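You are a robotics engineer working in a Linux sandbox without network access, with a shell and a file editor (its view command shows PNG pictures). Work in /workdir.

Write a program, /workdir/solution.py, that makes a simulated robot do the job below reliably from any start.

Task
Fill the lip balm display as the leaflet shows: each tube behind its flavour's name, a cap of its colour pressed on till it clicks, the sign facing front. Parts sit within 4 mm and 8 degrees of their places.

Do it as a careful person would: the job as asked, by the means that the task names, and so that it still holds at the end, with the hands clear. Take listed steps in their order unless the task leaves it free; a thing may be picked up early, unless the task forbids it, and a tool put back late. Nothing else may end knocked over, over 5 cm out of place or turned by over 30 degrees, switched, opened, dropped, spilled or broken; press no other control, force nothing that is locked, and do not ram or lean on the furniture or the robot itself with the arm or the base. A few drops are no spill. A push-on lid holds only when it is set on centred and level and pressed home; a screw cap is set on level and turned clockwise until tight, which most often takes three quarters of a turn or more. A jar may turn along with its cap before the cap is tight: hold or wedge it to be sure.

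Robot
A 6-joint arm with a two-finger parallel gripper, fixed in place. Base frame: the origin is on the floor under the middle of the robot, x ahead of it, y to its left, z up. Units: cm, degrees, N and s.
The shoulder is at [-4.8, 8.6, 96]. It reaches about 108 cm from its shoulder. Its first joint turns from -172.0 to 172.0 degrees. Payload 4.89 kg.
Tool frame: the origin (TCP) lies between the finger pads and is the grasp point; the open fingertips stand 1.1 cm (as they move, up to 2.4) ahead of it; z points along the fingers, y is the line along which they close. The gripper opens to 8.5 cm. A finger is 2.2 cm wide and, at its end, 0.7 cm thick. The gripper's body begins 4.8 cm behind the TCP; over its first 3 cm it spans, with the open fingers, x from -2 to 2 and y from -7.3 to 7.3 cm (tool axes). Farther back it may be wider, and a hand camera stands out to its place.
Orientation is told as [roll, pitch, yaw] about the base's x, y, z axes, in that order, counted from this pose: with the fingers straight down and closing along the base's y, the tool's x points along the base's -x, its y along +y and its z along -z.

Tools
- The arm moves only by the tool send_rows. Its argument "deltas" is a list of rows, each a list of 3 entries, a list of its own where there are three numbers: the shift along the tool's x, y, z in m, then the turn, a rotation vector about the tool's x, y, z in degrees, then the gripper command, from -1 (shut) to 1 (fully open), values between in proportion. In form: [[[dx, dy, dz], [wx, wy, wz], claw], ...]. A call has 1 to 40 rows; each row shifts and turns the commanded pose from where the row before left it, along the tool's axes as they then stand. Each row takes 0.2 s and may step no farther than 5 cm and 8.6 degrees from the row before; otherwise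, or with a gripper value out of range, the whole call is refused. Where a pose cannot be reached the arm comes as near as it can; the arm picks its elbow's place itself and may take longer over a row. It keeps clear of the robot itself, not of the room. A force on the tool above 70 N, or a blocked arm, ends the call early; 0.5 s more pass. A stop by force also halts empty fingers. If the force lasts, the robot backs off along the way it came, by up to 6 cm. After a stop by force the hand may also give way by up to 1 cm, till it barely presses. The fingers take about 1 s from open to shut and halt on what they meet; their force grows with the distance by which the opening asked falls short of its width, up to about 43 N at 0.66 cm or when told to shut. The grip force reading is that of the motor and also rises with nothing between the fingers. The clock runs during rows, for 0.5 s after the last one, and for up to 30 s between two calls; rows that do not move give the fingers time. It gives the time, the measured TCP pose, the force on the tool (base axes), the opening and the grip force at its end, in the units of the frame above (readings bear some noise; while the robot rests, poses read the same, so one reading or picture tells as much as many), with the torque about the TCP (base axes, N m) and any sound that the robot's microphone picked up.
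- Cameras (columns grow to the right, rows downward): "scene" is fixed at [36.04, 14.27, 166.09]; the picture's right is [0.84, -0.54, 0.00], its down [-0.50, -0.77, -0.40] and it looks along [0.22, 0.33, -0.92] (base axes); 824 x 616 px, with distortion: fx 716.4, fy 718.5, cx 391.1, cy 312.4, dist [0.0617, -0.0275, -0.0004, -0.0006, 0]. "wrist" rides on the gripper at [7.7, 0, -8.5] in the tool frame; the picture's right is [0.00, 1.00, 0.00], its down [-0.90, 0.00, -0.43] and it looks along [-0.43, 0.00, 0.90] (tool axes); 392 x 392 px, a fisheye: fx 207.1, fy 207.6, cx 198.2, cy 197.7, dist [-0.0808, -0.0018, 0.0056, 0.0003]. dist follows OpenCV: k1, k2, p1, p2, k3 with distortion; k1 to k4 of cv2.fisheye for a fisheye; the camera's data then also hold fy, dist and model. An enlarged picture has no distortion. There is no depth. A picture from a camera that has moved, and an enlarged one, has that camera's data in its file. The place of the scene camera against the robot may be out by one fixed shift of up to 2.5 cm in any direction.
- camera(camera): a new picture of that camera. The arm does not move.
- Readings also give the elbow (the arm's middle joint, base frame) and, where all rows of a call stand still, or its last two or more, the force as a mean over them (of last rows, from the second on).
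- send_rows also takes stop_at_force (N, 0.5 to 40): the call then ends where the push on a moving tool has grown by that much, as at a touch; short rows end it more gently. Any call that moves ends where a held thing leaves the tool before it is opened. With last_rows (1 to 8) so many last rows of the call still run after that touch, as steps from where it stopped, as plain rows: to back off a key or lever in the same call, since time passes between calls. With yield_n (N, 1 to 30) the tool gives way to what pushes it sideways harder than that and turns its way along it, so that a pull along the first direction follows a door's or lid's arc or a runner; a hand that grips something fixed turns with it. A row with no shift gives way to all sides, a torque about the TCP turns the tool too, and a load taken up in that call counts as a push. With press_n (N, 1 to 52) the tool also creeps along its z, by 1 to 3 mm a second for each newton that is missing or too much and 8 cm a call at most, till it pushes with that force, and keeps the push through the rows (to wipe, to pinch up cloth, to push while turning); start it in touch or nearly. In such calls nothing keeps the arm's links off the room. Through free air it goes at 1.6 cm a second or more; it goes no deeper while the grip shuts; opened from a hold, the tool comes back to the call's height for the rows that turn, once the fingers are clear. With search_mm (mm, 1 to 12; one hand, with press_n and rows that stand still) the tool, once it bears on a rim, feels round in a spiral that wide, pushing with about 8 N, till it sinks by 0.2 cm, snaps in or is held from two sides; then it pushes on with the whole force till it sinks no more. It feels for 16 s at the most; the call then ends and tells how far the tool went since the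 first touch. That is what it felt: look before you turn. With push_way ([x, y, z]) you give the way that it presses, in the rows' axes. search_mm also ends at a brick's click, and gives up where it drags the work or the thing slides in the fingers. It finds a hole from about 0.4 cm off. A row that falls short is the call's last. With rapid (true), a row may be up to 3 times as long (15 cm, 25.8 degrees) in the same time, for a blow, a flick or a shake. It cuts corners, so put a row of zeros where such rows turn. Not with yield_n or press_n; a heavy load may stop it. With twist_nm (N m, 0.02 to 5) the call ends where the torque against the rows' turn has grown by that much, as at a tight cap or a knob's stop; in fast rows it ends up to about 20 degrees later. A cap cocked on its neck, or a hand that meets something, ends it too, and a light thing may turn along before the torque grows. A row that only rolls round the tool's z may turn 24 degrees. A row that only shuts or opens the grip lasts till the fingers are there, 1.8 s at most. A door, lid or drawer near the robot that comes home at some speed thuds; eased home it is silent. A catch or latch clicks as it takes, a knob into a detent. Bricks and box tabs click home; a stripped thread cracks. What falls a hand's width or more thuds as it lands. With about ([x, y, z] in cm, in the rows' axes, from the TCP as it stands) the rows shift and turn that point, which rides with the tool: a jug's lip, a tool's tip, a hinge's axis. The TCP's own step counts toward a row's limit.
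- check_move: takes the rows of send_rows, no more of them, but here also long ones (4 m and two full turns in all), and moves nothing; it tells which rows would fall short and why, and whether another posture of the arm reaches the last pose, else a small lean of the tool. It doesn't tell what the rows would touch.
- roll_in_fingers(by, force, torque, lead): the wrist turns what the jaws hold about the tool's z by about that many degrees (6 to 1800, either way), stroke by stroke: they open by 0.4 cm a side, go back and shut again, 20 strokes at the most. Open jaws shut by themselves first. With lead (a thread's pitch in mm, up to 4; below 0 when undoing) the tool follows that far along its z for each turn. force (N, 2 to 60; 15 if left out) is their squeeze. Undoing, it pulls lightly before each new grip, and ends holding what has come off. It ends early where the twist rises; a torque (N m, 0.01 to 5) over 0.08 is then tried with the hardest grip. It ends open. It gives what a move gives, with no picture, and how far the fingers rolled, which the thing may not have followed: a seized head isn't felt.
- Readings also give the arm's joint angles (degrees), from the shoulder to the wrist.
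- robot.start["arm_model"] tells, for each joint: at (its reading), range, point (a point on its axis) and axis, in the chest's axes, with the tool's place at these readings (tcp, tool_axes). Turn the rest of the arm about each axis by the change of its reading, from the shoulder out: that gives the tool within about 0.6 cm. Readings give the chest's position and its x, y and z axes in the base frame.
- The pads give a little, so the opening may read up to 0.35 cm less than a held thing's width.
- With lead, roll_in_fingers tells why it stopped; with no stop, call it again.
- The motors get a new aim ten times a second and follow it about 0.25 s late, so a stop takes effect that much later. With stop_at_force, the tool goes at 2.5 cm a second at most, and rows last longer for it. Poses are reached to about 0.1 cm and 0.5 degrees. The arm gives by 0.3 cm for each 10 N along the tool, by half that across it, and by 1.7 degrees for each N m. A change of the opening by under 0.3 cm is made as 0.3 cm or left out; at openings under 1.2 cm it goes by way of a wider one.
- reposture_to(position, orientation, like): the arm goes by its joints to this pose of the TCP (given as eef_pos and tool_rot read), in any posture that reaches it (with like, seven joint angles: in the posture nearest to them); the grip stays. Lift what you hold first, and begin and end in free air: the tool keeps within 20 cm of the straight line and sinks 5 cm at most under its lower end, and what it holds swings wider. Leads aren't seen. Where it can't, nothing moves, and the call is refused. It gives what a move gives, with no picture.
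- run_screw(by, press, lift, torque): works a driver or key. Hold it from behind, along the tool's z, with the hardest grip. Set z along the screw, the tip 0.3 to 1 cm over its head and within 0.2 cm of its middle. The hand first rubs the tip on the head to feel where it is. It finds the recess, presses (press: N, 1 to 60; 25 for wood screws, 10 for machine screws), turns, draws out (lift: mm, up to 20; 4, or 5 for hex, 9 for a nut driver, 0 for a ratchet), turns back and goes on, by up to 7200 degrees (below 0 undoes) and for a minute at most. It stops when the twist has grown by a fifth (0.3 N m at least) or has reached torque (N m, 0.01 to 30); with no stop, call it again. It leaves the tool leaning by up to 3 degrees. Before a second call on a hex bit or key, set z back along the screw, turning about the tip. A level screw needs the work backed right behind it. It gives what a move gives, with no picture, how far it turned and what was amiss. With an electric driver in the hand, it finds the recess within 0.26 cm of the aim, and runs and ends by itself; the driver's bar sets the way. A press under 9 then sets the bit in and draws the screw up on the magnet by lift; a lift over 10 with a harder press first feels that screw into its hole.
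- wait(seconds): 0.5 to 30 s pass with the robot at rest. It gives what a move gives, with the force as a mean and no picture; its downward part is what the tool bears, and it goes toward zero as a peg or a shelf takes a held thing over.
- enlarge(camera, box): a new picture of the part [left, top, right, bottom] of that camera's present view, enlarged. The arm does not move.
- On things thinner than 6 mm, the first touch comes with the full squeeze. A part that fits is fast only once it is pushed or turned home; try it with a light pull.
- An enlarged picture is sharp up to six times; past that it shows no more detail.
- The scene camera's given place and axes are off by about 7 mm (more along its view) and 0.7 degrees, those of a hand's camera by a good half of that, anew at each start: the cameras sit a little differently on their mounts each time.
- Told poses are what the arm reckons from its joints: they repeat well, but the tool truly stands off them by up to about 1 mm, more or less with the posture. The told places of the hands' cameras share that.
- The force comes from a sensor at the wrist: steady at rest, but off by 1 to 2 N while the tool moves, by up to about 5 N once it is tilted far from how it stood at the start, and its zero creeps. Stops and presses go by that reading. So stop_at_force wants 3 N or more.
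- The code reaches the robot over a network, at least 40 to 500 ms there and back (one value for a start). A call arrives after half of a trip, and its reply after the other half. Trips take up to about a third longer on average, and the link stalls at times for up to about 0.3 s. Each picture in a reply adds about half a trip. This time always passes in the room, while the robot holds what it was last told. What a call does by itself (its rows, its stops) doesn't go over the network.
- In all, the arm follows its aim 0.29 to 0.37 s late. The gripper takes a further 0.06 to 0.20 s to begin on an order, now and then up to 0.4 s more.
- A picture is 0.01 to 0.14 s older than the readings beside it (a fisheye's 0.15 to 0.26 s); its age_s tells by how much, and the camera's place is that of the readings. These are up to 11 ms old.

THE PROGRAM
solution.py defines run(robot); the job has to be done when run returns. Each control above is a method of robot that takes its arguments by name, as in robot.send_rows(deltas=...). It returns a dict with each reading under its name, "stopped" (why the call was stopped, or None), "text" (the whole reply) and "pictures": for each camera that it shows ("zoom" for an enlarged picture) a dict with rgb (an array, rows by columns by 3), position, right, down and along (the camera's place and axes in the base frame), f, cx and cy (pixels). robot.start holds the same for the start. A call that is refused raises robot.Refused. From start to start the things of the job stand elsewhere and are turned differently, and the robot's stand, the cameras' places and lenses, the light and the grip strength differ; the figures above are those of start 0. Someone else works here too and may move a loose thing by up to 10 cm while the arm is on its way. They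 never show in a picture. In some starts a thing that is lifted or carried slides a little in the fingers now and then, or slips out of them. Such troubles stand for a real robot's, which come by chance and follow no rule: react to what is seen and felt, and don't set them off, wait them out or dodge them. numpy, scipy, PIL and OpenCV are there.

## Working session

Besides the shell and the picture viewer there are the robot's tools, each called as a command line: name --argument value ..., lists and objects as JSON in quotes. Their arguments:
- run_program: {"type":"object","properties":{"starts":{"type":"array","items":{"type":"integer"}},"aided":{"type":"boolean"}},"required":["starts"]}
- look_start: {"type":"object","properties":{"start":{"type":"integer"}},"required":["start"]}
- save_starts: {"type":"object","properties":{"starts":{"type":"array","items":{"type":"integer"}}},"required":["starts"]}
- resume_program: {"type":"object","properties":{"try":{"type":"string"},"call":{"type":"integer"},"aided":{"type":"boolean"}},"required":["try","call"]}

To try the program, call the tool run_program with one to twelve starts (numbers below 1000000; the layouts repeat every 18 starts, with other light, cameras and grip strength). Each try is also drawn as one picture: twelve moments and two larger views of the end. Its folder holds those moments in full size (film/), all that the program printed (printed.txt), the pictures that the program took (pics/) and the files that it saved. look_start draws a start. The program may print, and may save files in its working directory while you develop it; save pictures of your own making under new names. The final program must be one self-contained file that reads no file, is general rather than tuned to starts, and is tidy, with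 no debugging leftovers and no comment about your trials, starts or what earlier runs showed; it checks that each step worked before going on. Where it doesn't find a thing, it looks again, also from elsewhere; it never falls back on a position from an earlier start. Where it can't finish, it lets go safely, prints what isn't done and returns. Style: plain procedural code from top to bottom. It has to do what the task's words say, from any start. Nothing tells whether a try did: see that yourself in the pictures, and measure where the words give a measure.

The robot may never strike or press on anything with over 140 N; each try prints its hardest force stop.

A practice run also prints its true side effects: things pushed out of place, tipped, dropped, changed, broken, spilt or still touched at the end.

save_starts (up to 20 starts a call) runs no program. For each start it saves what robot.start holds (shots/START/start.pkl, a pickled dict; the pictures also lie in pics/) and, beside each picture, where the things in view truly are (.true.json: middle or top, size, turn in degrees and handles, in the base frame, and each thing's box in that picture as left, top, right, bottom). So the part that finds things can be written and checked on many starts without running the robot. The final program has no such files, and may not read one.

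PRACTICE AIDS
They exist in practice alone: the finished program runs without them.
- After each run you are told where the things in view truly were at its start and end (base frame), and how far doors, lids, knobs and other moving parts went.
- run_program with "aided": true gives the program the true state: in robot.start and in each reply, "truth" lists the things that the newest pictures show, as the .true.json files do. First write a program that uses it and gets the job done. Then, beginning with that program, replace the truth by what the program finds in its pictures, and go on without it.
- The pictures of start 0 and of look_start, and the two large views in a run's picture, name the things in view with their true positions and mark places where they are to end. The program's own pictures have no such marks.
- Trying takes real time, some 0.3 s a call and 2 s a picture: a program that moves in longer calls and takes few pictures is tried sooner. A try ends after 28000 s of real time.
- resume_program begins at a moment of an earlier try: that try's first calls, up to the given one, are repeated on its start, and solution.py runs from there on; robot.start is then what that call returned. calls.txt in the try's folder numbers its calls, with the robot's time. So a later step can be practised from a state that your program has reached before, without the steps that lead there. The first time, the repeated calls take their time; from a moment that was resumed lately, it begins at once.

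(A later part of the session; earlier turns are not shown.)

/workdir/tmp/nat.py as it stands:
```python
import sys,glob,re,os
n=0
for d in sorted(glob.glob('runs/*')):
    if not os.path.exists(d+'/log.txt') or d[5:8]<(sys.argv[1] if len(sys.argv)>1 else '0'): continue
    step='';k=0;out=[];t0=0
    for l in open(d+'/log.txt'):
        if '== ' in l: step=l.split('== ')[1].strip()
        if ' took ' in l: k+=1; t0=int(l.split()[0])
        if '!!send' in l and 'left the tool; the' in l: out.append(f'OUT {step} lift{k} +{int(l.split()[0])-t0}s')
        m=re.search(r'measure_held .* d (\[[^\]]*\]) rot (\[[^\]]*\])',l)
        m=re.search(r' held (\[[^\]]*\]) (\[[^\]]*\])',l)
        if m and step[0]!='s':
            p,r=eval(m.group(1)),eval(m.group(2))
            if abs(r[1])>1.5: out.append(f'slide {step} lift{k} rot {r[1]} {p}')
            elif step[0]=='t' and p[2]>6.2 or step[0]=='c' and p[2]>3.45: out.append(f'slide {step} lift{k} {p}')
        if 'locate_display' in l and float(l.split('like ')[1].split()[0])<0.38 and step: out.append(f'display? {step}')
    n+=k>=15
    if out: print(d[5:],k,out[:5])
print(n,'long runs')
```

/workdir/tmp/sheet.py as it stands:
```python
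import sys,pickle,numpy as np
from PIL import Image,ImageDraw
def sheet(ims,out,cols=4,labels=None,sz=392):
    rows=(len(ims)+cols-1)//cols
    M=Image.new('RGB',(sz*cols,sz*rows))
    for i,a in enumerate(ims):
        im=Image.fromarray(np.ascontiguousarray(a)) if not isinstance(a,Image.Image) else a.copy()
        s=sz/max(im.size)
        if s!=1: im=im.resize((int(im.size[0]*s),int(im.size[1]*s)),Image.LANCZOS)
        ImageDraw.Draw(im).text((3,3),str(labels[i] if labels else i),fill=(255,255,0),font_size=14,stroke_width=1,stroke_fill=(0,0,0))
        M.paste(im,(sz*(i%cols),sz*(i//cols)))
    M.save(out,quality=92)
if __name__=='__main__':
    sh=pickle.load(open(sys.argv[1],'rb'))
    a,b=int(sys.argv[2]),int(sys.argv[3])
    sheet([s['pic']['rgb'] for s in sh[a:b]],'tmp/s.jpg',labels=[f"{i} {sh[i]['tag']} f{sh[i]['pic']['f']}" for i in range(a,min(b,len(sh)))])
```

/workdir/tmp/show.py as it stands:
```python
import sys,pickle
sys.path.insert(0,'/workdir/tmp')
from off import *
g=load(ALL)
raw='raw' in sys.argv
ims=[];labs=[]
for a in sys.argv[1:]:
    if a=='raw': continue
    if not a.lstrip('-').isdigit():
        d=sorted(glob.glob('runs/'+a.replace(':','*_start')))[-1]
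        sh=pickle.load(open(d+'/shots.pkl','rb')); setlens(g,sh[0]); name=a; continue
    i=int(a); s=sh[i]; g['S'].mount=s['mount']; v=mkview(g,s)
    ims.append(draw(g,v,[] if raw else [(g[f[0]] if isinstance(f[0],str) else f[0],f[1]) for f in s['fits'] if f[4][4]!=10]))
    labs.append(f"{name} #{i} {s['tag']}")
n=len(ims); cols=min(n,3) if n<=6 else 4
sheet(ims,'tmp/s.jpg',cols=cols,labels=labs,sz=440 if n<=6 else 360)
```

run_program --starts '[300,301,302,303,304,305,306,307,308,309,310,311]'

```text
start 300: the program ran to its end; ended at 1207 s after 610 calls; force stops 0; side effects: none; picture: runs/021_start300/film.png
truly, at the start (base frame, cm): lip balm display middle [62.0, 44.2, 78.2], turned -88.0 degrees; mint lip balm middle [56.9, 61.5, 77.6], turned -91.0 degrees; mint lip balm middle [52.2, 57.0, 77.6], turned -41.0 degrees; mint lip balm middle [61.7, 66.0, 77.6], turned 9.0 degrees; rose lip balm middle [52.5, 66.2, 77.6], turned -91.0 degrees; rose lip balm middle [56.8, 56.9, 77.6], turned -41.0 degrees; rose lip balm middle [61.5, 61.4, 77.6], turned 9.0 degrees; honey lip balm middle [52.3, 61.6, 77.6], turned -91.0 degrees; honey lip balm middle [57.1, 66.1, 77.6], turned -41.0 degrees; honey lip balm middle [61.4, 56.8, 77.6], turned 9.0 degrees; display sign middle [67.4, 25.7, 78.0], turned -93.0 degrees; green cap middle [42.3, 22.4, 75.3], turned -92.0 degrees; green cap middle [46.7, 30.6, 75.3], turned -92.0 degrees; green cap middle [50.7, 26.3, 75.3], turned -92.0 degrees; pink cap middle [42.5, 26.6, 75.3], turned -92.0 degrees; pink cap middle [50.9, 30.5, 75.3], turned -92.0 degrees
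truly, at the end (base frame, cm): lip balm display middle [62.0, 44.2, 78.2], turned -88.0 degrees; mint lip balm middle [60.3, 49.2, 79.7], turned -136.0 degrees; mint lip balm middle [64.8, 49.3, 80.9], turned -86.0 degrees; mint lip balm middle [56.0, 49.0, 78.5], turned -37.0 degrees; rose lip balm middle [60.5, 44.1, 79.7], turned -137.0 degrees; rose lip balm middle [65.0, 44.3, 80.9], turned -86.0 degrees; rose lip balm middle [56.2, 44.1, 78.5], turned -21.0 degrees; honey lip balm middle [65.2, 39.3, 80.9], turned -136.0 degrees; honey lip balm middle [56.3, 39.0, 78.5], turned -86.0 degrees; honey lip balm middle [60.8, 39.2, 79.7], turned -51.0 degrees; display sign middle [68.7, 44.5, 84.4], turned -88.0 degrees; green cap middle [64.8, 49.3, 83.6], turned -137.0 degrees; green cap middle [60.3, 49.2, 82.4], turned -107.0 degrees; green cap middle [56.0, 49.0, 81.2], turned -107.0 degrees; pink cap middle [65.0, 44.3, 83.6], turned -142.0 degrees; pink cap middle [56.2, 44.1, 81.2], turned -77.0 degrees
real 588 cpu 54

start 301: the program ran to its end; ended at 1060 s after 596 calls; force stops 0; side effects: none; picture: runs/021_start301/film.png
truly, at the start (base frame, cm): lip balm display middle [73.2, 43.1, 78.2], turned -87.0 degrees; mint lip balm middle [54.1, 61.4, 77.6], turned -94.0 degrees; mint lip balm middle [49.2, 57.2, 77.6], turned -44.0 degrees; mint lip balm middle [59.0, 65.7, 77.6], turned 6.0 degrees; rose lip balm middle [49.9, 66.3, 77.6], turned -94.0 degrees; rose lip balm middle [53.8, 56.8, 77.6], turned -44.0 degrees; rose lip balm middle [58.7, 61.1, 77.6], turned 6.0 degrees; honey lip balm middle [49.5, 61.7, 77.6], turned -94.0 degrees; honey lip balm middle [54.4, 66.0, 77.6], turned -44.0 degrees; honey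 lip balm middle [58.4, 56.5, 77.6], turned 6.0 degrees; display sign middle [72.2, 23.3, 78.0], turned -64.0 degrees; green cap middle [50.6, 16.6, 75.3], turned -88.0 degrees; green cap middle [54.5, 25.0, 75.3], turned -88.0 degrees; green cap middle [58.8, 21.1, 75.3], turned -88.0 degrees; pink cap middle [50.5, 20.8, 75.3], turned -88.0 degrees; pink cap middle [58.6, 25.2, 75.3], turned -88.0 degrees
truly, at the end (base frame, cm): lip balm display middle [73.2, 43.1, 78.2], turned -87.0 degrees; mint lip balm middle [71.5, 48.0, 79.7], turned -169.0 degrees; mint lip balm middle [75.8, 48.2, 80.9], turned -119.0 degrees; mint lip balm middle [67.0, 47.8, 78.5], turned -69.0 degrees; rose lip balm middle [71.7, 43.0, 79.7], turned -125.0 degrees; rose lip balm middle [76.1, 43.2, 80.9], turned -74.0 degrees; rose lip balm middle [67.3, 42.8, 78.5], turned -26.0 degrees; honey lip balm middle [76.4, 38.3, 80.9], turned -140.0 degrees; honey lip balm middle [67.6, 37.8, 78.5], turned -89.0 degrees; honey lip balm middle [72.0, 38.0, 79.7], turned -40.0 degrees; display sign middle [79.8, 43.3, 84.4], turned -87.0 degrees; green cap middle [75.8, 48.2, 83.6], turned -133.0 degrees; green cap middle [71.5, 48.0, 82.4], turned -103.0 degrees; green cap middle [67.0, 47.8, 81.2], turned -103.0 degrees; pink cap middle [76.1, 43.2, 83.6], turned -43.0 degrees; pink cap middle [67.3, 42.8, 81.2], turned -91.0 degrees
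real 534 cpu 48

start 302: the program ran to its end; ended at 1301 s after 641 calls; force stops 0; side effects: none; picture: runs/021_start302/film.png
truly, at the start (base frame, cm): lip balm display middle [76.9, 34.7, 78.2], turned 78.0 degrees; mint lip balm middle [59.9, 54.9, 77.6], turned -111.0 degrees; mint lip balm middle [54.0, 52.2, 77.6], turned -61.0 degrees; mint lip balm middle [65.8, 57.6, 77.6], turned -11.0 degrees; rose lip balm middle [57.2, 60.8, 77.6], turned -111.0 degrees; rose lip balm middle [58.3, 50.6, 77.6], turned -61.0 degrees; rose lip balm middle [64.2, 53.3, 77.6], turned -11.0 degrees; honey lip balm middle [55.6, 56.5, 77.6], turned -111.0 degrees; honey lip balm middle [61.5, 59.2, 77.6], turned -61.0 degrees; honey lip balm middle [62.6, 49.0, 77.6], turned -11.0 degrees; display sign middle [80.1, 15.4, 78.0], turned -109.0 degrees; green cap middle [55.2, 9.9, 75.3], turned -85.0 degrees; green cap middle [58.6, 18.4, 75.3], turned -85.0 degrees; green cap middle [63.1, 14.7, 75.3], turned -85.0 degrees; pink cap middle [54.8, 14.0, 75.3], turned -85.0 degrees; pink cap middle [62.7, 18.8, 75.3], turned -85.0 degrees
truly, at the end (base frame, cm): lip balm display middle [76.9, 34.7, 78.2], turned 78.0 degrees; mint lip balm middle [77.4, 29.5, 79.7], turned -139.0 degrees; mint lip balm middle [73.1, 30.4, 80.9], turned 91.0 degrees; mint lip balm middle [81.7, 28.6, 78.5], turned -38.0 degrees; rose lip balm middle [82.7, 33.5, 78.5], turned -140.0 degrees; rose lip balm middle [74.0, 35.3, 80.9], turned 93.0 degrees; rose lip balm middle [78.4, 34.3, 79.7], turned -53.0 degrees; honey lip balm middle [79.4, 39.3, 79.7], turned -153.0 degrees; honey lip balm middle [83.7, 38.4, 78.5], turned -118.0 degrees; honey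 lip balm middle [75.1, 40.2, 80.9], turned 125.0 degrees; display sign middle [70.4, 36.1, 84.4], turned 79.0 degrees; green cap middle [73.1, 30.4, 83.6], turned -54.0 degrees; green cap middle [77.4, 29.5, 82.4], turned -110.0 degrees; green cap middle [81.7, 28.6, 81.2], turned -23.0 degrees; pink cap middle [74.0, 35.3, 83.6], turned -54.0 degrees; pink cap middle [82.7, 33.5, 81.2], turned -69.0 degrees
real 613 cpu 56

start 303: the program ran to its end; ended at 1293 s after 591 calls; force stops 0; side effects: none; picture: runs/021_start303/film.png
truly, at the start (base frame, cm): lip balm display middle [67.1, 40.9, 78.2], turned -67.0 degrees; mint lip balm middle [64.4, 61.4, 77.6], turned -86.0 degrees; mint lip balm middle [60.1, 56.5, 77.6], turned -36.0 degrees; mint lip balm middle [68.7, 66.2, 77.6], turned 14.0 degrees; rose lip balm middle [59.5, 65.7, 77.6], turned -86.0 degrees; rose lip balm middle [64.7, 56.8, 77.6], turned -36.0 degrees; rose lip balm middle [69.0, 61.6, 77.6], turned 14.0 degrees; honey lip balm middle [59.8, 61.1, 77.6], turned -86.0 degrees; honey lip balm middle [64.1, 65.9, 77.6], turned -36.0 degrees; honey lip balm middle [69.3, 57.1, 77.6], turned 14.0 degrees; display sign middle [79.4, 17.0, 78.0], turned -102.0 degrees; green cap middle [59.7, 13.1, 75.3], turned -78.0 degrees; green cap middle [62.1, 22.0, 75.3], turned -78.0 degrees; green cap middle [66.9, 18.8, 75.3], turned -78.0 degrees; pink cap middle [58.8, 17.1, 75.3], turned -78.0 degrees; pink cap middle [66.1, 22.9, 75.3], turned -78.0 degrees
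truly, at the end (base frame, cm): lip balm display middle [67.1, 40.9, 78.2], turned -67.0 degrees; mint lip balm middle [63.7, 44.9, 79.7], turned -112.0 degrees; mint lip balm middle [67.8, 46.7, 80.9], turned -65.0 degrees; mint lip balm middle [59.7, 43.2, 78.5], turned 32.0 degrees; rose lip balm middle [65.7, 40.3, 79.7], turned -97.0 degrees; rose lip balm middle [69.8, 42.1, 80.9], turned -65.0 degrees; rose lip balm middle [61.6, 38.6, 78.5], turned 2.0 degrees; honey lip balm middle [71.7, 37.5, 80.9], turned -114.0 degrees; honey lip balm middle [63.6, 34.0, 78.5], turned -47.0 degrees; honey lip balm middle [67.7, 35.8, 79.7], turned -13.0 degrees; display sign middle [73.1, 43.4, 84.4], turned -67.0 degrees; green cap middle [67.8, 46.7, 83.6], turned -13.0 degrees; green cap middle [63.7, 44.9, 82.4], turned -100.0 degrees; green cap middle [59.7, 43.2, 81.2], turned -10.0 degrees; pink cap middle [69.8, 42.1, 83.6], turned -103.0 degrees; pink cap middle [61.6, 38.6, 81.2], turned -50.0 degrees
real 592 cpu 46

start 304: the program ran to its end; ended at 1258 s after 594 calls; force stops 0; side effects: none; picture: runs/021_start304/film.png
truly, at the start (base frame, cm): lip balm display middle [64.1, 30.4, 78.2], turned -90.0 degrees; mint lip balm middle [42.6, 44.9, 77.6], turned -96.0 degrees; mint lip balm middle [37.5, 40.9, 77.6], turned -46.0 degrees; mint lip balm middle [47.7, 49.0, 77.6], turned 4.0 degrees; rose lip balm middle [38.5, 50.0, 77.6], turned -96.0 degrees; rose lip balm middle [42.1, 40.4, 77.6], turned -46.0 degrees; rose lip balm middle [47.2, 44.5, 77.6], turned 4.0 degrees; honey lip balm middle [38.0, 45.4, 77.6], turned -96.0 degrees; honey lip balm middle [43.1, 49.5, 77.6], turned -46.0 degrees; honey lip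 balm middle [46.7, 39.9, 77.6], turned 4.0 degrees; display sign middle [63.9, 10.9, 78.0], turned -111.0 degrees; green cap middle [41.2, 17.0, 75.3], turned -76.0 degrees; green cap middle [43.3, 26.0, 75.3], turned -76.0 degrees; green cap middle [48.3, 23.0, 75.3], turned -76.0 degrees; pink cap middle [40.3, 21.0, 75.3], turned -76.0 degrees; pink cap middle [47.3, 27.0, 75.3], turned -76.0 degrees
truly, at the end (base frame, cm): lip balm display middle [64.1, 30.4, 78.2], turned -90.0 degrees; mint lip balm middle [62.6, 35.4, 79.7], turned -98.0 degrees; mint lip balm middle [67.0, 35.4, 80.9], turned -92.0 degrees; mint lip balm middle [58.2, 35.5, 78.5], turned -43.0 degrees; rose lip balm middle [62.6, 30.4, 79.7], turned -140.0 degrees; rose lip balm middle [67.0, 30.4, 80.9], turned -92.0 degrees; rose lip balm middle [58.2, 30.4, 78.5], turned -28.0 degrees; honey lip balm middle [67.0, 25.3, 80.9], turned -141.0 degrees; honey lip balm middle [58.2, 25.4, 78.5], turned -94.0 degrees; honey lip balm middle [62.6, 25.4, 79.7], turned -44.0 degrees; display sign middle [70.7, 30.3, 84.4], turned -91.0 degrees; green cap middle [67.0, 35.4, 83.6], turned -52.0 degrees; green cap middle [62.6, 35.4, 82.4], turned -122.0 degrees; green cap middle [58.2, 35.5, 81.2], turned -32.0 degrees; pink cap middle [67.0, 30.4, 83.6], turned -47.0 degrees; pink cap middle [58.2, 30.4, 81.2], turned -79.0 degrees
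real 596 cpu 56

start 305: the program ran to its end; ended at 766 s after 446 calls; force stops 0; side effects: none; picture: runs/021_start305/film.png
truly, at the start (base frame, cm): lip balm display middle [69.6, 31.1, 78.2], turned -98.0 degrees; mint lip balm middle [76.0, 50.2, 77.6], turned -82.0 degrees; mint lip balm middle [72.2, 44.9, 77.6], turned -32.0 degrees; mint lip balm middle [79.9, 55.4, 77.6], turned 18.0 degrees; rose lip balm middle [70.8, 54.0, 77.6], turned -82.0 degrees; rose lip balm middle [76.7, 45.6, 77.6], turned -32.0 degrees; rose lip balm middle [80.6, 50.8, 77.6], turned 18.0 degrees; honey lip balm middle [71.5, 49.5, 77.6], turned -82.0 degrees; honey lip balm middle [75.4, 54.7, 77.6], turned -32.0 degrees; honey lip balm middle [81.3, 46.3, 77.6], turned 18.0 degrees; display sign middle [73.4, 9.2, 78.0], turned -84.0 degrees; green cap middle [56.6, 4.5, 75.3], turned -87.0 degrees; green cap middle [60.2, 13.0, 75.3], turned -87.0 degrees; green cap middle [64.6, 9.2, 75.3], turned -87.0 degrees; pink cap middle [56.4, 8.7, 75.3], turned -87.0 degrees; pink cap middle [64.4, 13.3, 75.3], turned -87.0 degrees
truly, at the end (base frame, cm): lip balm display middle [69.6, 31.1, 78.2], turned -98.0 degrees; mint lip balm middle [68.8, 36.2, 79.7], turned -145.0 degrees; mint lip balm middle [73.2, 35.6, 80.9], turned -49.0 degrees; mint lip balm middle [79.9, 55.4, 77.6], turned 18.0 degrees; rose lip balm middle [68.1, 31.2, 79.7], turned -131.0 degrees; rose lip balm middle [72.5, 30.7, 80.9], turned -92.0 degrees; rose lip balm middle [80.6, 50.8, 77.6], turned 18.0 degrees; honey lip balm middle [71.8, 25.7, 80.9], turned -98.0 degrees; honey lip balm middle [67.5, 26.3, 79.7], turned -58.0 degrees; honey lip balm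 middle [81.3, 46.3, 77.6], turned 18.0 degrees; display sign middle [76.2, 30.1, 84.4], turned -98.0 degrees; green cap middle [73.2, 35.6, 83.6], turned -64.0 degrees; green cap middle [68.8, 36.2, 82.4], turned -125.0 degrees; green cap middle [64.6, 9.2, 75.3], turned -87.0 degrees; pink cap middle [72.5, 30.7, 83.6], turned -152.0 degrees; pink cap middle [64.4, 13.3, 75.3], turned -87.0 degrees
Trying again: the honey cap is no longer where it was.
Stopped: no mint tube was found. Not done: mint tube at [-5.  -5.9], rose tube at [ 0.  -5.9], honey tube at [ 5.  -5.9], mint cap at [-5.  -5.9], rose cap at [ 0.  -5.9], honey cap at [ 5.  -5.9]
real 393 cpu 36

start 306: the program ran to its end; ended at 1080 s after 589 calls; force stops 0; side effects: none; picture: runs/021_start306/film.png
truly, at the start (base frame, cm): lip balm display middle [65.9, 40.5, 78.2], turned -64.0 degrees; mint lip balm middle [61.0, 61.4, 77.6], turned -81.0 degrees; mint lip balm middle [57.2, 56.1, 77.6], turned -31.0 degrees; mint lip balm middle [64.8, 66.7, 77.6], turned 19.0 degrees; rose lip balm middle [55.7, 65.2, 77.6], turned -81.0 degrees; rose lip balm middle [61.8, 56.9, 77.6], turned -31.0 degrees; rose lip balm middle [65.5, 62.1, 77.6], turned 19.0 degrees; honey lip balm middle [56.5, 60.6, 77.6], turned -81.0 degrees; honey lip balm middle [60.3, 65.9, 77.6], turned -31.0 degrees; honey lip balm middle [66.3, 57.6, 77.6], turned 19.0 degrees; display sign middle [74.5, 18.3, 78.0], turned -99.0 degrees; green cap middle [53.2, 15.7, 75.3], turned -102.0 degrees; green cap middle [59.0, 22.9, 75.3], turned -102.0 degrees; green cap middle [62.1, 18.0, 75.3], turned -102.0 degrees; pink cap middle [54.1, 19.7, 75.3], turned -102.0 degrees; pink cap middle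 [63.0, 22.0, 75.3], turned -102.0 degrees
truly, at the end (base frame, cm): lip balm display middle [65.9, 40.5, 78.2], turned -64.0 degrees; mint lip balm middle [62.3, 44.3, 79.7], turned -107.0 degrees; mint lip balm middle [66.3, 46.3, 80.9], turned -59.0 degrees; mint lip balm middle [58.4, 42.4, 78.5], turned -7.0 degrees; rose lip balm middle [64.6, 39.8, 79.7], turned -99.0 degrees; rose lip balm middle [68.5, 41.8, 80.9], turned -59.0 degrees; rose lip balm middle [60.7, 37.9, 78.5], turned 5.0 degrees; honey lip balm middle [70.7, 37.3, 80.9], turned -109.0 degrees; honey lip balm middle [62.8, 33.4, 78.5], turned -45.0 degrees; honey lip balm middle [66.8, 35.3, 79.7], turned -10.0 degrees; display sign middle [71.8, 43.4, 84.4], turned -64.0 degrees; green cap middle [66.3, 46.3, 83.6], turned -99.0 degrees; green cap middle [62.3, 44.3, 82.4], turned -88.0 degrees; green cap middle [58.4, 42.4, 81.2], turned -5.0 degrees; pink cap middle [68.5, 41.8, 83.6], turned -98.0 degrees; pink cap middle [60.7, 37.9, 81.2], turned -86.0 degrees
real 540 cpu 50

start 307: the program ran to its end; ended at 1115 s after 576 calls; force stops 0; side effects: none; picture: runs/021_start307/film.png
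truly, at the start (base frame, cm): lip balm display middle [66.5, 33.8, 78.2], turned -89.0 degrees; mint lip balm middle [65.6, 53.0, 77.6], turned -89.0 degrees; mint lip balm middle [61.0, 48.4, 77.6], turned -39.0 degrees; mint lip balm middle [70.1, 57.7, 77.6], turned 11.0 degrees; rose lip balm middle [60.9, 57.6, 77.6], turned -89.0 degrees; rose lip balm middle [65.6, 48.4, 77.6], turned -39.0 degrees; rose lip balm middle [70.2, 53.1, 77.6], turned 11.0 degrees; honey lip balm middle [61.0, 53.0, 77.6], turned -89.0 degrees; honey lip balm middle [65.5, 57.6, 77.6], turned -39.0 degrees; honey lip balm middle [70.2, 48.5, 77.6], turned 11.0 degrees; display sign middle [68.1, 12.8, 78.0], turned -109.0 degrees; green cap middle [43.5, 14.9, 75.3], turned -90.0 degrees; green cap middle [47.7, 23.1, 75.3], turned -90.0 degrees; green cap middle [51.8, 19.0, 75.3], turned -90.0 degrees; pink cap middle [43.5, 19.0, 75.3], turned -90.0 degrees; pink cap middle [51.8, 23.1, 75.3], turned -90.0 degrees
truly, at the end (base frame, cm): lip balm display middle [66.5, 33.8, 78.2], turned -89.0 degrees; mint lip balm middle [64.9, 38.7, 79.7], turned -135.0 degrees; mint lip balm middle [69.3, 38.8, 80.9], turned -84.0 degrees; mint lip balm middle [60.5, 38.6, 78.5], turned -34.0 degrees; rose lip balm middle [65.0, 33.8, 79.7], turned -120.0 degrees; rose lip balm middle [69.4, 33.8, 80.9], turned -84.0 degrees; rose lip balm middle [60.6, 33.6, 78.5], turned -21.0 degrees; honey lip balm middle [69.6, 28.8, 80.9], turned -135.0 degrees; honey lip balm middle [60.8, 28.7, 78.5], turned -70.0 degrees; honey lip balm middle [65.1, 28.8, 79.7], turned 10.0 degrees; display sign middle [73.2, 33.9, 84.4], turned -89.0 degrees; green cap middle [69.3, 38.8, 83.6], turned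 -136.0 degrees; green cap middle [64.9, 38.7, 82.4], turned -121.0 degrees; green cap middle [60.5, 38.6, 81.2], turned -121.0 degrees; pink cap middle [69.4, 33.8, 83.6], turned -135.0 degrees; pink cap middle [60.6, 33.6, 81.2], turned -94.0 degrees
real 537 cpu 49

start 308: the program ran to its end; ended at 1126 s after 599 calls; force stops 0; side effects: none; picture: runs/021_start308/film.png
truly, at the start (base frame, cm): lip balm display middle [70.6, 35.4, 78.2], turned -104.0 degrees; mint lip balm middle [70.1, 55.6, 77.6], turned -106.0 degrees; mint lip balm middle [64.4, 52.5, 77.6], turned -56.0 degrees; mint lip balm middle [75.8, 58.7, 77.6], turned -6.0 degrees; rose lip balm middle [67.0, 61.3, 77.6], turned -106.0 degrees; rose lip balm middle [68.8, 51.2, 77.6], turned -56.0 degrees; rose lip balm middle [74.5, 54.3, 77.6], turned -6.0 degrees; honey lip balm middle [65.7, 56.9, 77.6], turned -106.0 degrees; honey lip balm middle [71.4, 60.0, 77.6], turned -56.0 degrees; honey lip balm middle [73.2, 49.9, 77.6], turned -6.0 degrees; display sign middle [76.6, 15.1, 78.0], turned -121.0 degrees; green cap middle [53.5, 8.5, 75.3], turned -72.0 degrees; green cap middle [55.0, 17.6, 75.3], turned -72.0 degrees; green cap middle [60.2, 14.9, 75.3], turned -72.0 degrees; pink cap middle [52.3, 12.4, 75.3], turned -72.0 degrees; pink cap middle [58.9, 18.9, 75.3], turned -72.0 degrees
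truly, at the end (base frame, cm): lip balm display middle [70.6, 35.4, 78.2], turned -104.0 degrees; mint lip balm middle [70.3, 40.6, 79.7], turned -149.0 degrees; mint lip balm middle [74.7, 39.7, 80.9], turned -84.0 degrees; mint lip balm middle [66.1, 41.7, 78.5], turned -80.0 degrees; rose lip balm middle [69.2, 35.8, 79.7], turned -150.0 degrees; rose lip balm middle [73.4, 34.7, 80.9], turned -100.0 degrees; rose lip balm middle [64.9, 36.8, 78.5], turned -49.0 degrees; honey lip balm middle [72.3, 29.9, 80.9], turned -150.0 degrees; honey lip balm middle [63.7, 32.0, 78.5], turned -99.0 degrees; honey lip balm middle [68.0, 30.9, 79.7], turned -50.0 degrees; display sign middle [77.1, 33.8, 84.4], turned -104.0 degrees; green cap middle [74.7, 39.7, 83.6], turned -49.0 degrees; green cap middle [66.1, 41.7, 81.2], turned -37.0 degrees; green cap middle [70.3, 40.6, 82.4], turned -23.0 degrees; pink cap middle [73.4, 34.7, 83.6], turned -56.0 degrees; pink cap middle [69.2, 35.8, 82.4], turned -53.0 degrees
Trying again: the mint cap is no longer where it was.
real 567 cpu 54

start 309: the program ran to its end; ended at 1096 s after 610 calls; force stops 0; side effects: none; picture: runs/021_start309/film.png
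truly, at the start (base frame, cm): lip balm display middle [62.3, 34.6, 78.2], turned 174.0 degrees; mint lip balm middle [43.2, 48.2, 77.6], turned -89.0 degrees; mint lip balm middle [38.7, 43.5, 77.6], turned -39.0 degrees; mint lip balm middle [47.7, 52.9, 77.6], turned 11.0 degrees; rose lip balm middle [38.5, 52.7, 77.6], turned -89.0 degrees; rose lip balm middle [43.3, 43.6, 77.6], turned -39.0 degrees; rose lip balm middle [47.8, 48.3, 77.6], turned 11.0 degrees; honey lip balm middle [38.6, 48.1, 77.6], turned -89.0 degrees; honey lip balm middle [43.1, 52.8, 77.6], turned -39.0 degrees; honey lip balm middle [47.9, 43.7, 77.6], turned 11.0 degrees; display sign middle [64.8, 13.5, 78.0], turned -113.0 degrees; green cap middle [39.2, 12.2, 75.3], turned -103.0 degrees; green cap middle [45.0, 19.3, 75.3], turned -103.0 degrees; green cap middle [48.1, 14.4, 75.3], turned -103.0 degrees; pink cap middle [40.1, 16.2, 75.3], turned -103.0 degrees; pink cap middle [49.1, 18.4, 75.3], turned -103.0 degrees
truly, at the end (base frame, cm): lip balm display middle [62.3, 34.6, 78.2], turned 174.0 degrees; mint lip balm middle [67.4, 35.6, 79.7], turned -10.0 degrees; mint lip balm middle [67.0, 31.3, 80.9], turned -142.0 degrees; mint lip balm middle [67.8, 40.0, 78.5], turned 83.0 degrees; rose lip balm middle [62.4, 36.1, 79.7], turned -47.0 degrees; rose lip balm middle [62.0, 31.8, 80.9], turned -172.0 degrees; rose lip balm middle [62.9, 40.5, 78.5], turned 56.0 degrees; honey lip balm middle [57.0, 32.2, 80.9], turned 134.0 degrees; honey lip balm middle [57.9, 41.0, 78.5], turned 6.0 degrees; honey lip balm middle [57.5, 36.6, 79.7], turned 41.0 degrees; display sign middle [61.6, 28.1, 84.4], turned 174.0 degrees; green cap middle [67.0, 31.3, 83.6], turned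 -30.0 degrees; green cap middle [67.4, 35.6, 82.4], turned -74.0 degrees; green cap middle [67.8, 40.0, 81.2], turned -117.0 degrees; pink cap middle [62.0, 31.8, 83.6], turned -30.0 degrees; pink cap middle [62.9, 40.5, 81.2], turned -72.0 degrees
real 553 cpu 57

start 310: the program ran to its end; ended at 1128 s after 596 calls; force stops 0; side effects: none; picture: runs/021_start310/film.png
truly, at the start (base frame, cm): lip balm display middle [76.1, 49.5, 78.2], turned -83.0 degrees; mint lip balm middle [67.3, 67.5, 77.6], turned -92.0 degrees; mint lip balm middle [62.6, 63.1, 77.6], turned -42.0 degrees; mint lip balm middle [72.1, 72.0, 77.6], turned 8.0 degrees; rose lip balm middle [62.9, 72.3, 77.6], turned -92.0 degrees; rose lip balm middle [67.2, 62.9, 77.6], turned -42.0 degrees; rose lip balm middle [71.9, 67.4, 77.6], turned 8.0 degrees; honey lip balm middle [62.7, 67.7, 77.6], turned -92.0 degrees; honey lip balm middle [67.5, 72.1, 77.6], turned -42.0 degrees; honey lip balm middle [71.8, 62.8, 77.6], turned 8.0 degrees; display sign middle [77.9, 30.4, 78.0], turned -106.0 degrees; green cap middle [54.6, 24.9, 75.3], turned -82.0 degrees; green cap middle [57.6, 33.7, 75.3], turned -82.0 degrees; green cap middle [62.2, 30.1, 75.3], turned -82.0 degrees; pink cap middle [54.0, 29.0, 75.3], turned -82.0 degrees; pink cap middle [61.7, 34.2, 75.3], turned -82.0 degrees
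truly, at the end (base frame, cm): lip balm display middle [76.1, 49.5, 78.2], turned -83.0 degrees; mint lip balm middle [74.1, 54.3, 79.7], turned -123.0 degrees; mint lip balm middle [78.4, 54.8, 80.9], turned -72.0 degrees; mint lip balm middle [69.6, 53.8, 78.5], turned -52.0 degrees; rose lip balm middle [74.7, 49.3, 79.7], turned -136.0 degrees; rose lip balm middle [79.0, 49.9, 80.9], turned -71.0 degrees; rose lip balm middle [70.3, 48.8, 78.5], turned -25.0 degrees; honey lip balm middle [79.6, 44.8, 80.9], turned -123.0 degrees; honey lip balm middle [70.8, 43.8, 78.5], turned -75.0 degrees; honey lip balm middle [75.2, 44.4, 79.7], turned -22.0 degrees; display sign middle [82.7, 50.1, 84.4], turned -83.0 degrees; green cap middle [78.4, 54.8, 83.6], turned -127.0 degrees; green cap middle [74.1, 54.3, 82.4], turned -97.0 degrees; green cap middle [69.6, 53.8, 81.2], turned -97.0 degrees; pink cap middle [79.0, 49.9, 83.6], turned -127.0 degrees; pink cap middle [70.3, 48.8, 81.2], turned -88.0 degrees
real 541 cpu 46

start 311: the program ran to its end; ended at 1039 s after 605 calls; force stops 0; side effects: none; picture: runs/021_start311/film.png
truly, at the start (base frame, cm): lip balm display middle [65.8, 41.1, 78.2], turned -105.0 degrees; mint lip balm middle [66.9, 61.4, 77.6], turned -84.0 degrees; mint lip balm middle [62.9, 56.3, 77.6], turned -34.0 degrees; mint lip balm middle [71.0, 66.5, 77.6], turned 16.0 degrees; rose lip balm middle [61.9, 65.5, 77.6], turned -84.0 degrees; rose lip balm middle [67.4, 56.8, 77.6], turned -34.0 degrees; rose lip balm middle [71.5, 61.9, 77.6], turned 16.0 degrees; honey lip balm middle [62.4, 60.9, 77.6], turned -84.0 degrees; honey lip balm middle [66.4, 66.0, 77.6], turned -34.0 degrees; honey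 lip balm middle [72.0, 57.3, 77.6], turned 16.0 degrees; display sign middle [73.2, 16.4, 78.0], turned -105.0 degrees; green cap middle [49.4, 14.8, 75.3], turned -95.0 degrees; green cap middle [54.2, 22.7, 75.3], turned -95.0 degrees; green cap middle [58.0, 18.3, 75.3], turned -95.0 degrees; pink cap middle [49.7, 19.0, 75.3], turned -95.0 degrees; pink cap middle [58.3, 22.4, 75.3], turned -95.0 degrees
truly, at the end (base frame, cm): lip balm display middle [65.8, 41.1, 78.2], turned -105.0 degrees; mint lip balm middle [65.7, 46.3, 79.7], turned -114.0 degrees; mint lip balm middle [70.0, 45.2, 80.9], turned -63.0 degrees; mint lip balm middle [61.4, 47.5, 78.5], turned -14.0 degrees; rose lip balm middle [64.4, 41.5, 79.7], turned -144.0 degrees; rose lip balm middle [68.6, 40.4, 80.9], turned -93.0 degrees; rose lip balm middle [60.1, 42.6, 78.5], turned -30.0 degrees; honey lip balm middle [67.3, 35.5, 80.9], turned -158.0 degrees; honey lip balm middle [58.8, 37.9, 78.5], turned -93.0 degrees; honey lip balm middle [63.1, 36.7, 79.7], turned -44.0 degrees; display sign middle [72.1, 39.3, 84.4], turned -105.0 degrees; green cap middle [70.0, 45.2, 83.6], turned -155.0 degrees; green cap middle [65.7, 46.3, 82.4], turned -110.0 degrees; green cap middle [61.4, 47.5, 81.2], turned -110.0 degrees; pink cap middle [68.6, 40.4, 83.6], turned -65.0 degrees; pink cap middle [60.1, 42.6, 81.2], turned -80.0 degrees
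real 536 cpu 51
```

```bash
cd /workdir && grep -n "== tm-6" -A45 runs/021_start305/log.txt | cut -c1-200; grep " parts " runs/021_start305/log.txt | head -24 | cut -c1-160; python3 tmp/stats.py 021; python3 tmp/nat.py 021
```

```text
238:736 == tm-6
239-742   #91 parts r(81,51) h(81,46)
240-745   #93 parts 
241-745   #94 parts 
242-745   #95 parts 
243-745   #96 parts 
244-748   #98 parts m(80,55) r(81,51)
245-748   #99 parts 
246-748   #100 parts 
247-748   #101 parts h(80,-6)
248-748   #102 parts 
249-752   #103 parts r(81,51) h(81,46)
250-755   #105 parts m(80,55) r(81,51)
251-755   #106 parts 
252-755   #107 parts 
253-755   #108 parts m(63,10)
254-759   #109 parts r(81,51) h(81,46)
255-762   #110 parts 
256-762 PRINT Stopped: no mint tube was found. Not done: mint tube at [-5.  -5.9], rose tube at [ 0.  -5.9], honey tube at [ 5.  -5.9], mint cap at [-5.  -5.9], rose cap at [ 0.  -5.9], honey cap at [
86   #18 parts m(72,45)
86   #19 parts m(72,45) h(72,49)
86   #20 parts 
86   #21 parts 
90   #22 parts m(72,45) m(76,50) m(80,55) r(71,54) r(81,51) r(77,46) h(72,49) h(75,55) h(81,46)
92   #23 parts m(72,45) m(76,50) r(71,54) r(77,46) r(81,51) h(72,49) h(75,55) h(81,46)
139   #28 parts m(76,50) r(71,54) r(81,51) r(77,46) h(72,50) h(75,55) h(81,46)
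192   #33 parts m(76,50) r(71,54) r(81,51) h(72,50) h(75,55) h(81,46)
242   #39 parts 
242   #40 parts 
242   #41 parts m(60,13) m(64,10) m(56,5) r(56,9) r(64,13) h(56,13) h(60,9)
242   #42 parts m(60,13) m(57,4) m(64,10) r(56,9) r(65,5) r(64,13) h(56,13) h(61,5) h(60,9)
246   #43 parts m(57,4) m(60,13) m(65,9) r(56,9) r(65,5) r(64,13) h(56,13) h(61,5) h(60,9)
249   #44 parts m(57,5) m(60,13) m(65,9) r(56,9) r(65,5) r(64,13) h(56,13) h(60,9) h(61,5)
302   #49 parts m(60,13) m(65,9) r(56,9) r(65,5) r(64,13) h(56,13) h(60,9) h(61,5)
358   #54 parts m(60,13) m(65,9) r(65,5) r(64,13) h(56,13) h(60,9) h(61,5)
372   #56 parts m(65,9) m(60,13) r(64,13) r(65,5) h(60,9) h(56,8) h(61,5)
425   #61 parts m(76,50) r(71,54) r(81,51) h(75,55) h(81,46)
477   #66 parts r(71,54) r(81,51) h(75,55) h(81,46)
526   #71 parts r(81,51) h(75,55) h(81,46)
580   #76 parts m(60,13) m(65,9) r(65,5) r(64,13) h(56,8) h(60,9)
637   #81 parts m(65,9) r(65,5) r(64,13) h(56,8) h(60,9)
691   #86 parts m(65,9) r(64,13) h(56,8) h(60,9)
742   #91 parts r(81,51) h(81,46)
locate_display ?             n 253 med 0.65 low 0.45(309#104) 0.46(300#102) 0.46(308#107) dmax [0.25, 0.24, 0.56]
calibrate DISPLAY            n  60 med 0.81 low 0.64(302#6) 0.70(309#4) 0.72(309#6) dmax [0.68, 0.77, 0.47]
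centre_on_fingers ?          n  12 med 0.82 low 0.70(306#8) 0.72(308#8) 0.77(302#8) dmax [0.0, 0.08, 0.0]
find_sign SIGN_IN_REST       n  15 med 0.64 low 0.00(306#10) 0.20(300#10) 0.21(300#11) dmax [1.0, 0.81, 0.36]
pick_sign SIGN               n  24 med 0.82 low 0.62(308#12) 0.70(309#12) 0.71(305#12) dmax [0.22, 0.15, 0.23]
measure_entry ?              n  12 med 0.69 low 0.61(309#14) 0.64(302#14) 0.67(300#16) dmax [0.04, 0.09, 0.06]
measure_held SIGN_HELD       n  12 med 0.57 low 0.25(302#14) 0.38(304#14) 0.47(309#14) dmax [0.11, 0.05, 0.04]
stands_at SIGN               n  12 med 0.79 low 0.72(308#16) 0.75(302#16) 0.75(311#16) dmax [0.12, 0.28, 0.17]
pick_round TUBE_HEAD         n 105 med 0.66 low 0.50(309#103) 0.53(304#30) 0.53(304#67) dmax [0.13, 0.2, 0.13]
measure_entry HOLE           n 105 med 0.76 low 0.63(308#108) 0.64(302#33) 0.64(302#112) dmax [0.09, 0.17, 0.02]
measure_held TUBE            n 105 med 0.62 low 0.50(309#80) 0.52(308#108) 0.52(309#75) dmax [0.07, 0.03, 0.06]
stands_at TUBE_HEAD          n 105 med 0.77 low 0.55(309#76) 0.57(309#106) 0.58(309#81) dmax [0.11, 0.18, 0.24]
pick_round CAP               n 107 med 0.70 low 0.01(305#55) 0.05(308#79) 0.54(302#95) dmax [0.84, 0.58, 0.58]
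measure_entry TUBE_HEAD      n 114 med 0.73 low 0.45(302#56) 0.47(302#63) 0.48(302#58) dmax [0.38, 0.44, 0.08]
measure_held CAP             n 114 med 0.59 low 0.33(308#123) 0.35(308#88) 0.36(308#118) dmax [0.1, 0.03, 0.06]
stands_at CAP                n 105 med 0.60 low 0.42(304#115) 0.43(308#119) 0.44(304#85) dmax [0.17, 0.22, 0.23]
300 cr-6 try2; 302 sd7 push9; 302 cr3 try2; 305 ch3 366  Trying again: the honey cap is no longer where it was.; 305 tm-6 762  Stopped: no mint tube was found. Not done: mint tube at [-5.  -5.; 308 cm-2 602  Trying again: the mint cap is no longer where it was.
11 long runs
```

```bash
cd /workdir && python3 tmp/show.py raw 021:305 91 103 98 22 23 109; cat tmp/off.py; ls tmp
```

```text
import pickle,sys,glob,os,time
import numpy as np,cv2
sys.path.insert(0,'/workdir/tmp')
from sheet import sheet
np.set_printoptions(suppress=True,linewidth=200,precision=3)
def load(parts):
    g={}
    for f in parts: exec(compile(open(f'/workdir/src/{f}.py').read(),f,'exec'),g)
    return g
def mkview(g,s):
    g['S'].reading=s['r']; v=g['view_of'](s['pic']); v.pic=s['pic']; return v
def draw(g,v,items,sc=2):
    im=cv2.resize(v.pic['rgb'],None,fx=sc,fy=sc,interpolation=cv2.INTER_CUBIC)
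    for (shape,pose),col in zip(items,[(255,0,255),(0,255,255),(255,0,0)]*20):
        P,_=g['edges'](v,shape,pose)
        for u in g['project'](v,g['world'](pose,P)):
            cv2.circle(im,tuple(np.round(((u+.5)*sc-.5)*16).astype(int).tolist()),14,col,-1,cv2.LINE_AA,4)
    return im
def setlens(g,s):
    S=g['S']; S.reading=s['r']; h=g['tool'](); p=s['pic']
    l,_,r=np.linalg.svd(np.array([p['right'],p['down'],p['along']]).T)
    S.lens=g['local'](h,np.array(p['position'],float)),h[1].T@l@r
ALL=['a_head','b_motion','c_vision','d_shapes','e_find','f_job']
base.py
base2.py
cal.pkl
chk.py
chk2.py
dims.py
e.py
ed.py
ex.py
ex2.py
fp.py
g4.png
g7.png
geo.py
he7.npy
m0.jpg
m1.jpg
m2.jpg
mkrec.py
mont.py
nat.py
off.py
rc.py
rec.py
recs.pkl
rows.pkl
s.jpg
s.png
s1.jpg
sg.py
sheet.py
show.py
solution_v1.py
src_014
stats.py
t1.py
t2.py
t3.py
t4.py
t5.py
t6.py
t7.py
u1.py
u2.py
u3.py
u4.py
u5.py
u6.py
v1.py
v2.py
v3.py
v4.py
v5.py
w1.py
w2.py
x1.py
x2.py
x3.py
```

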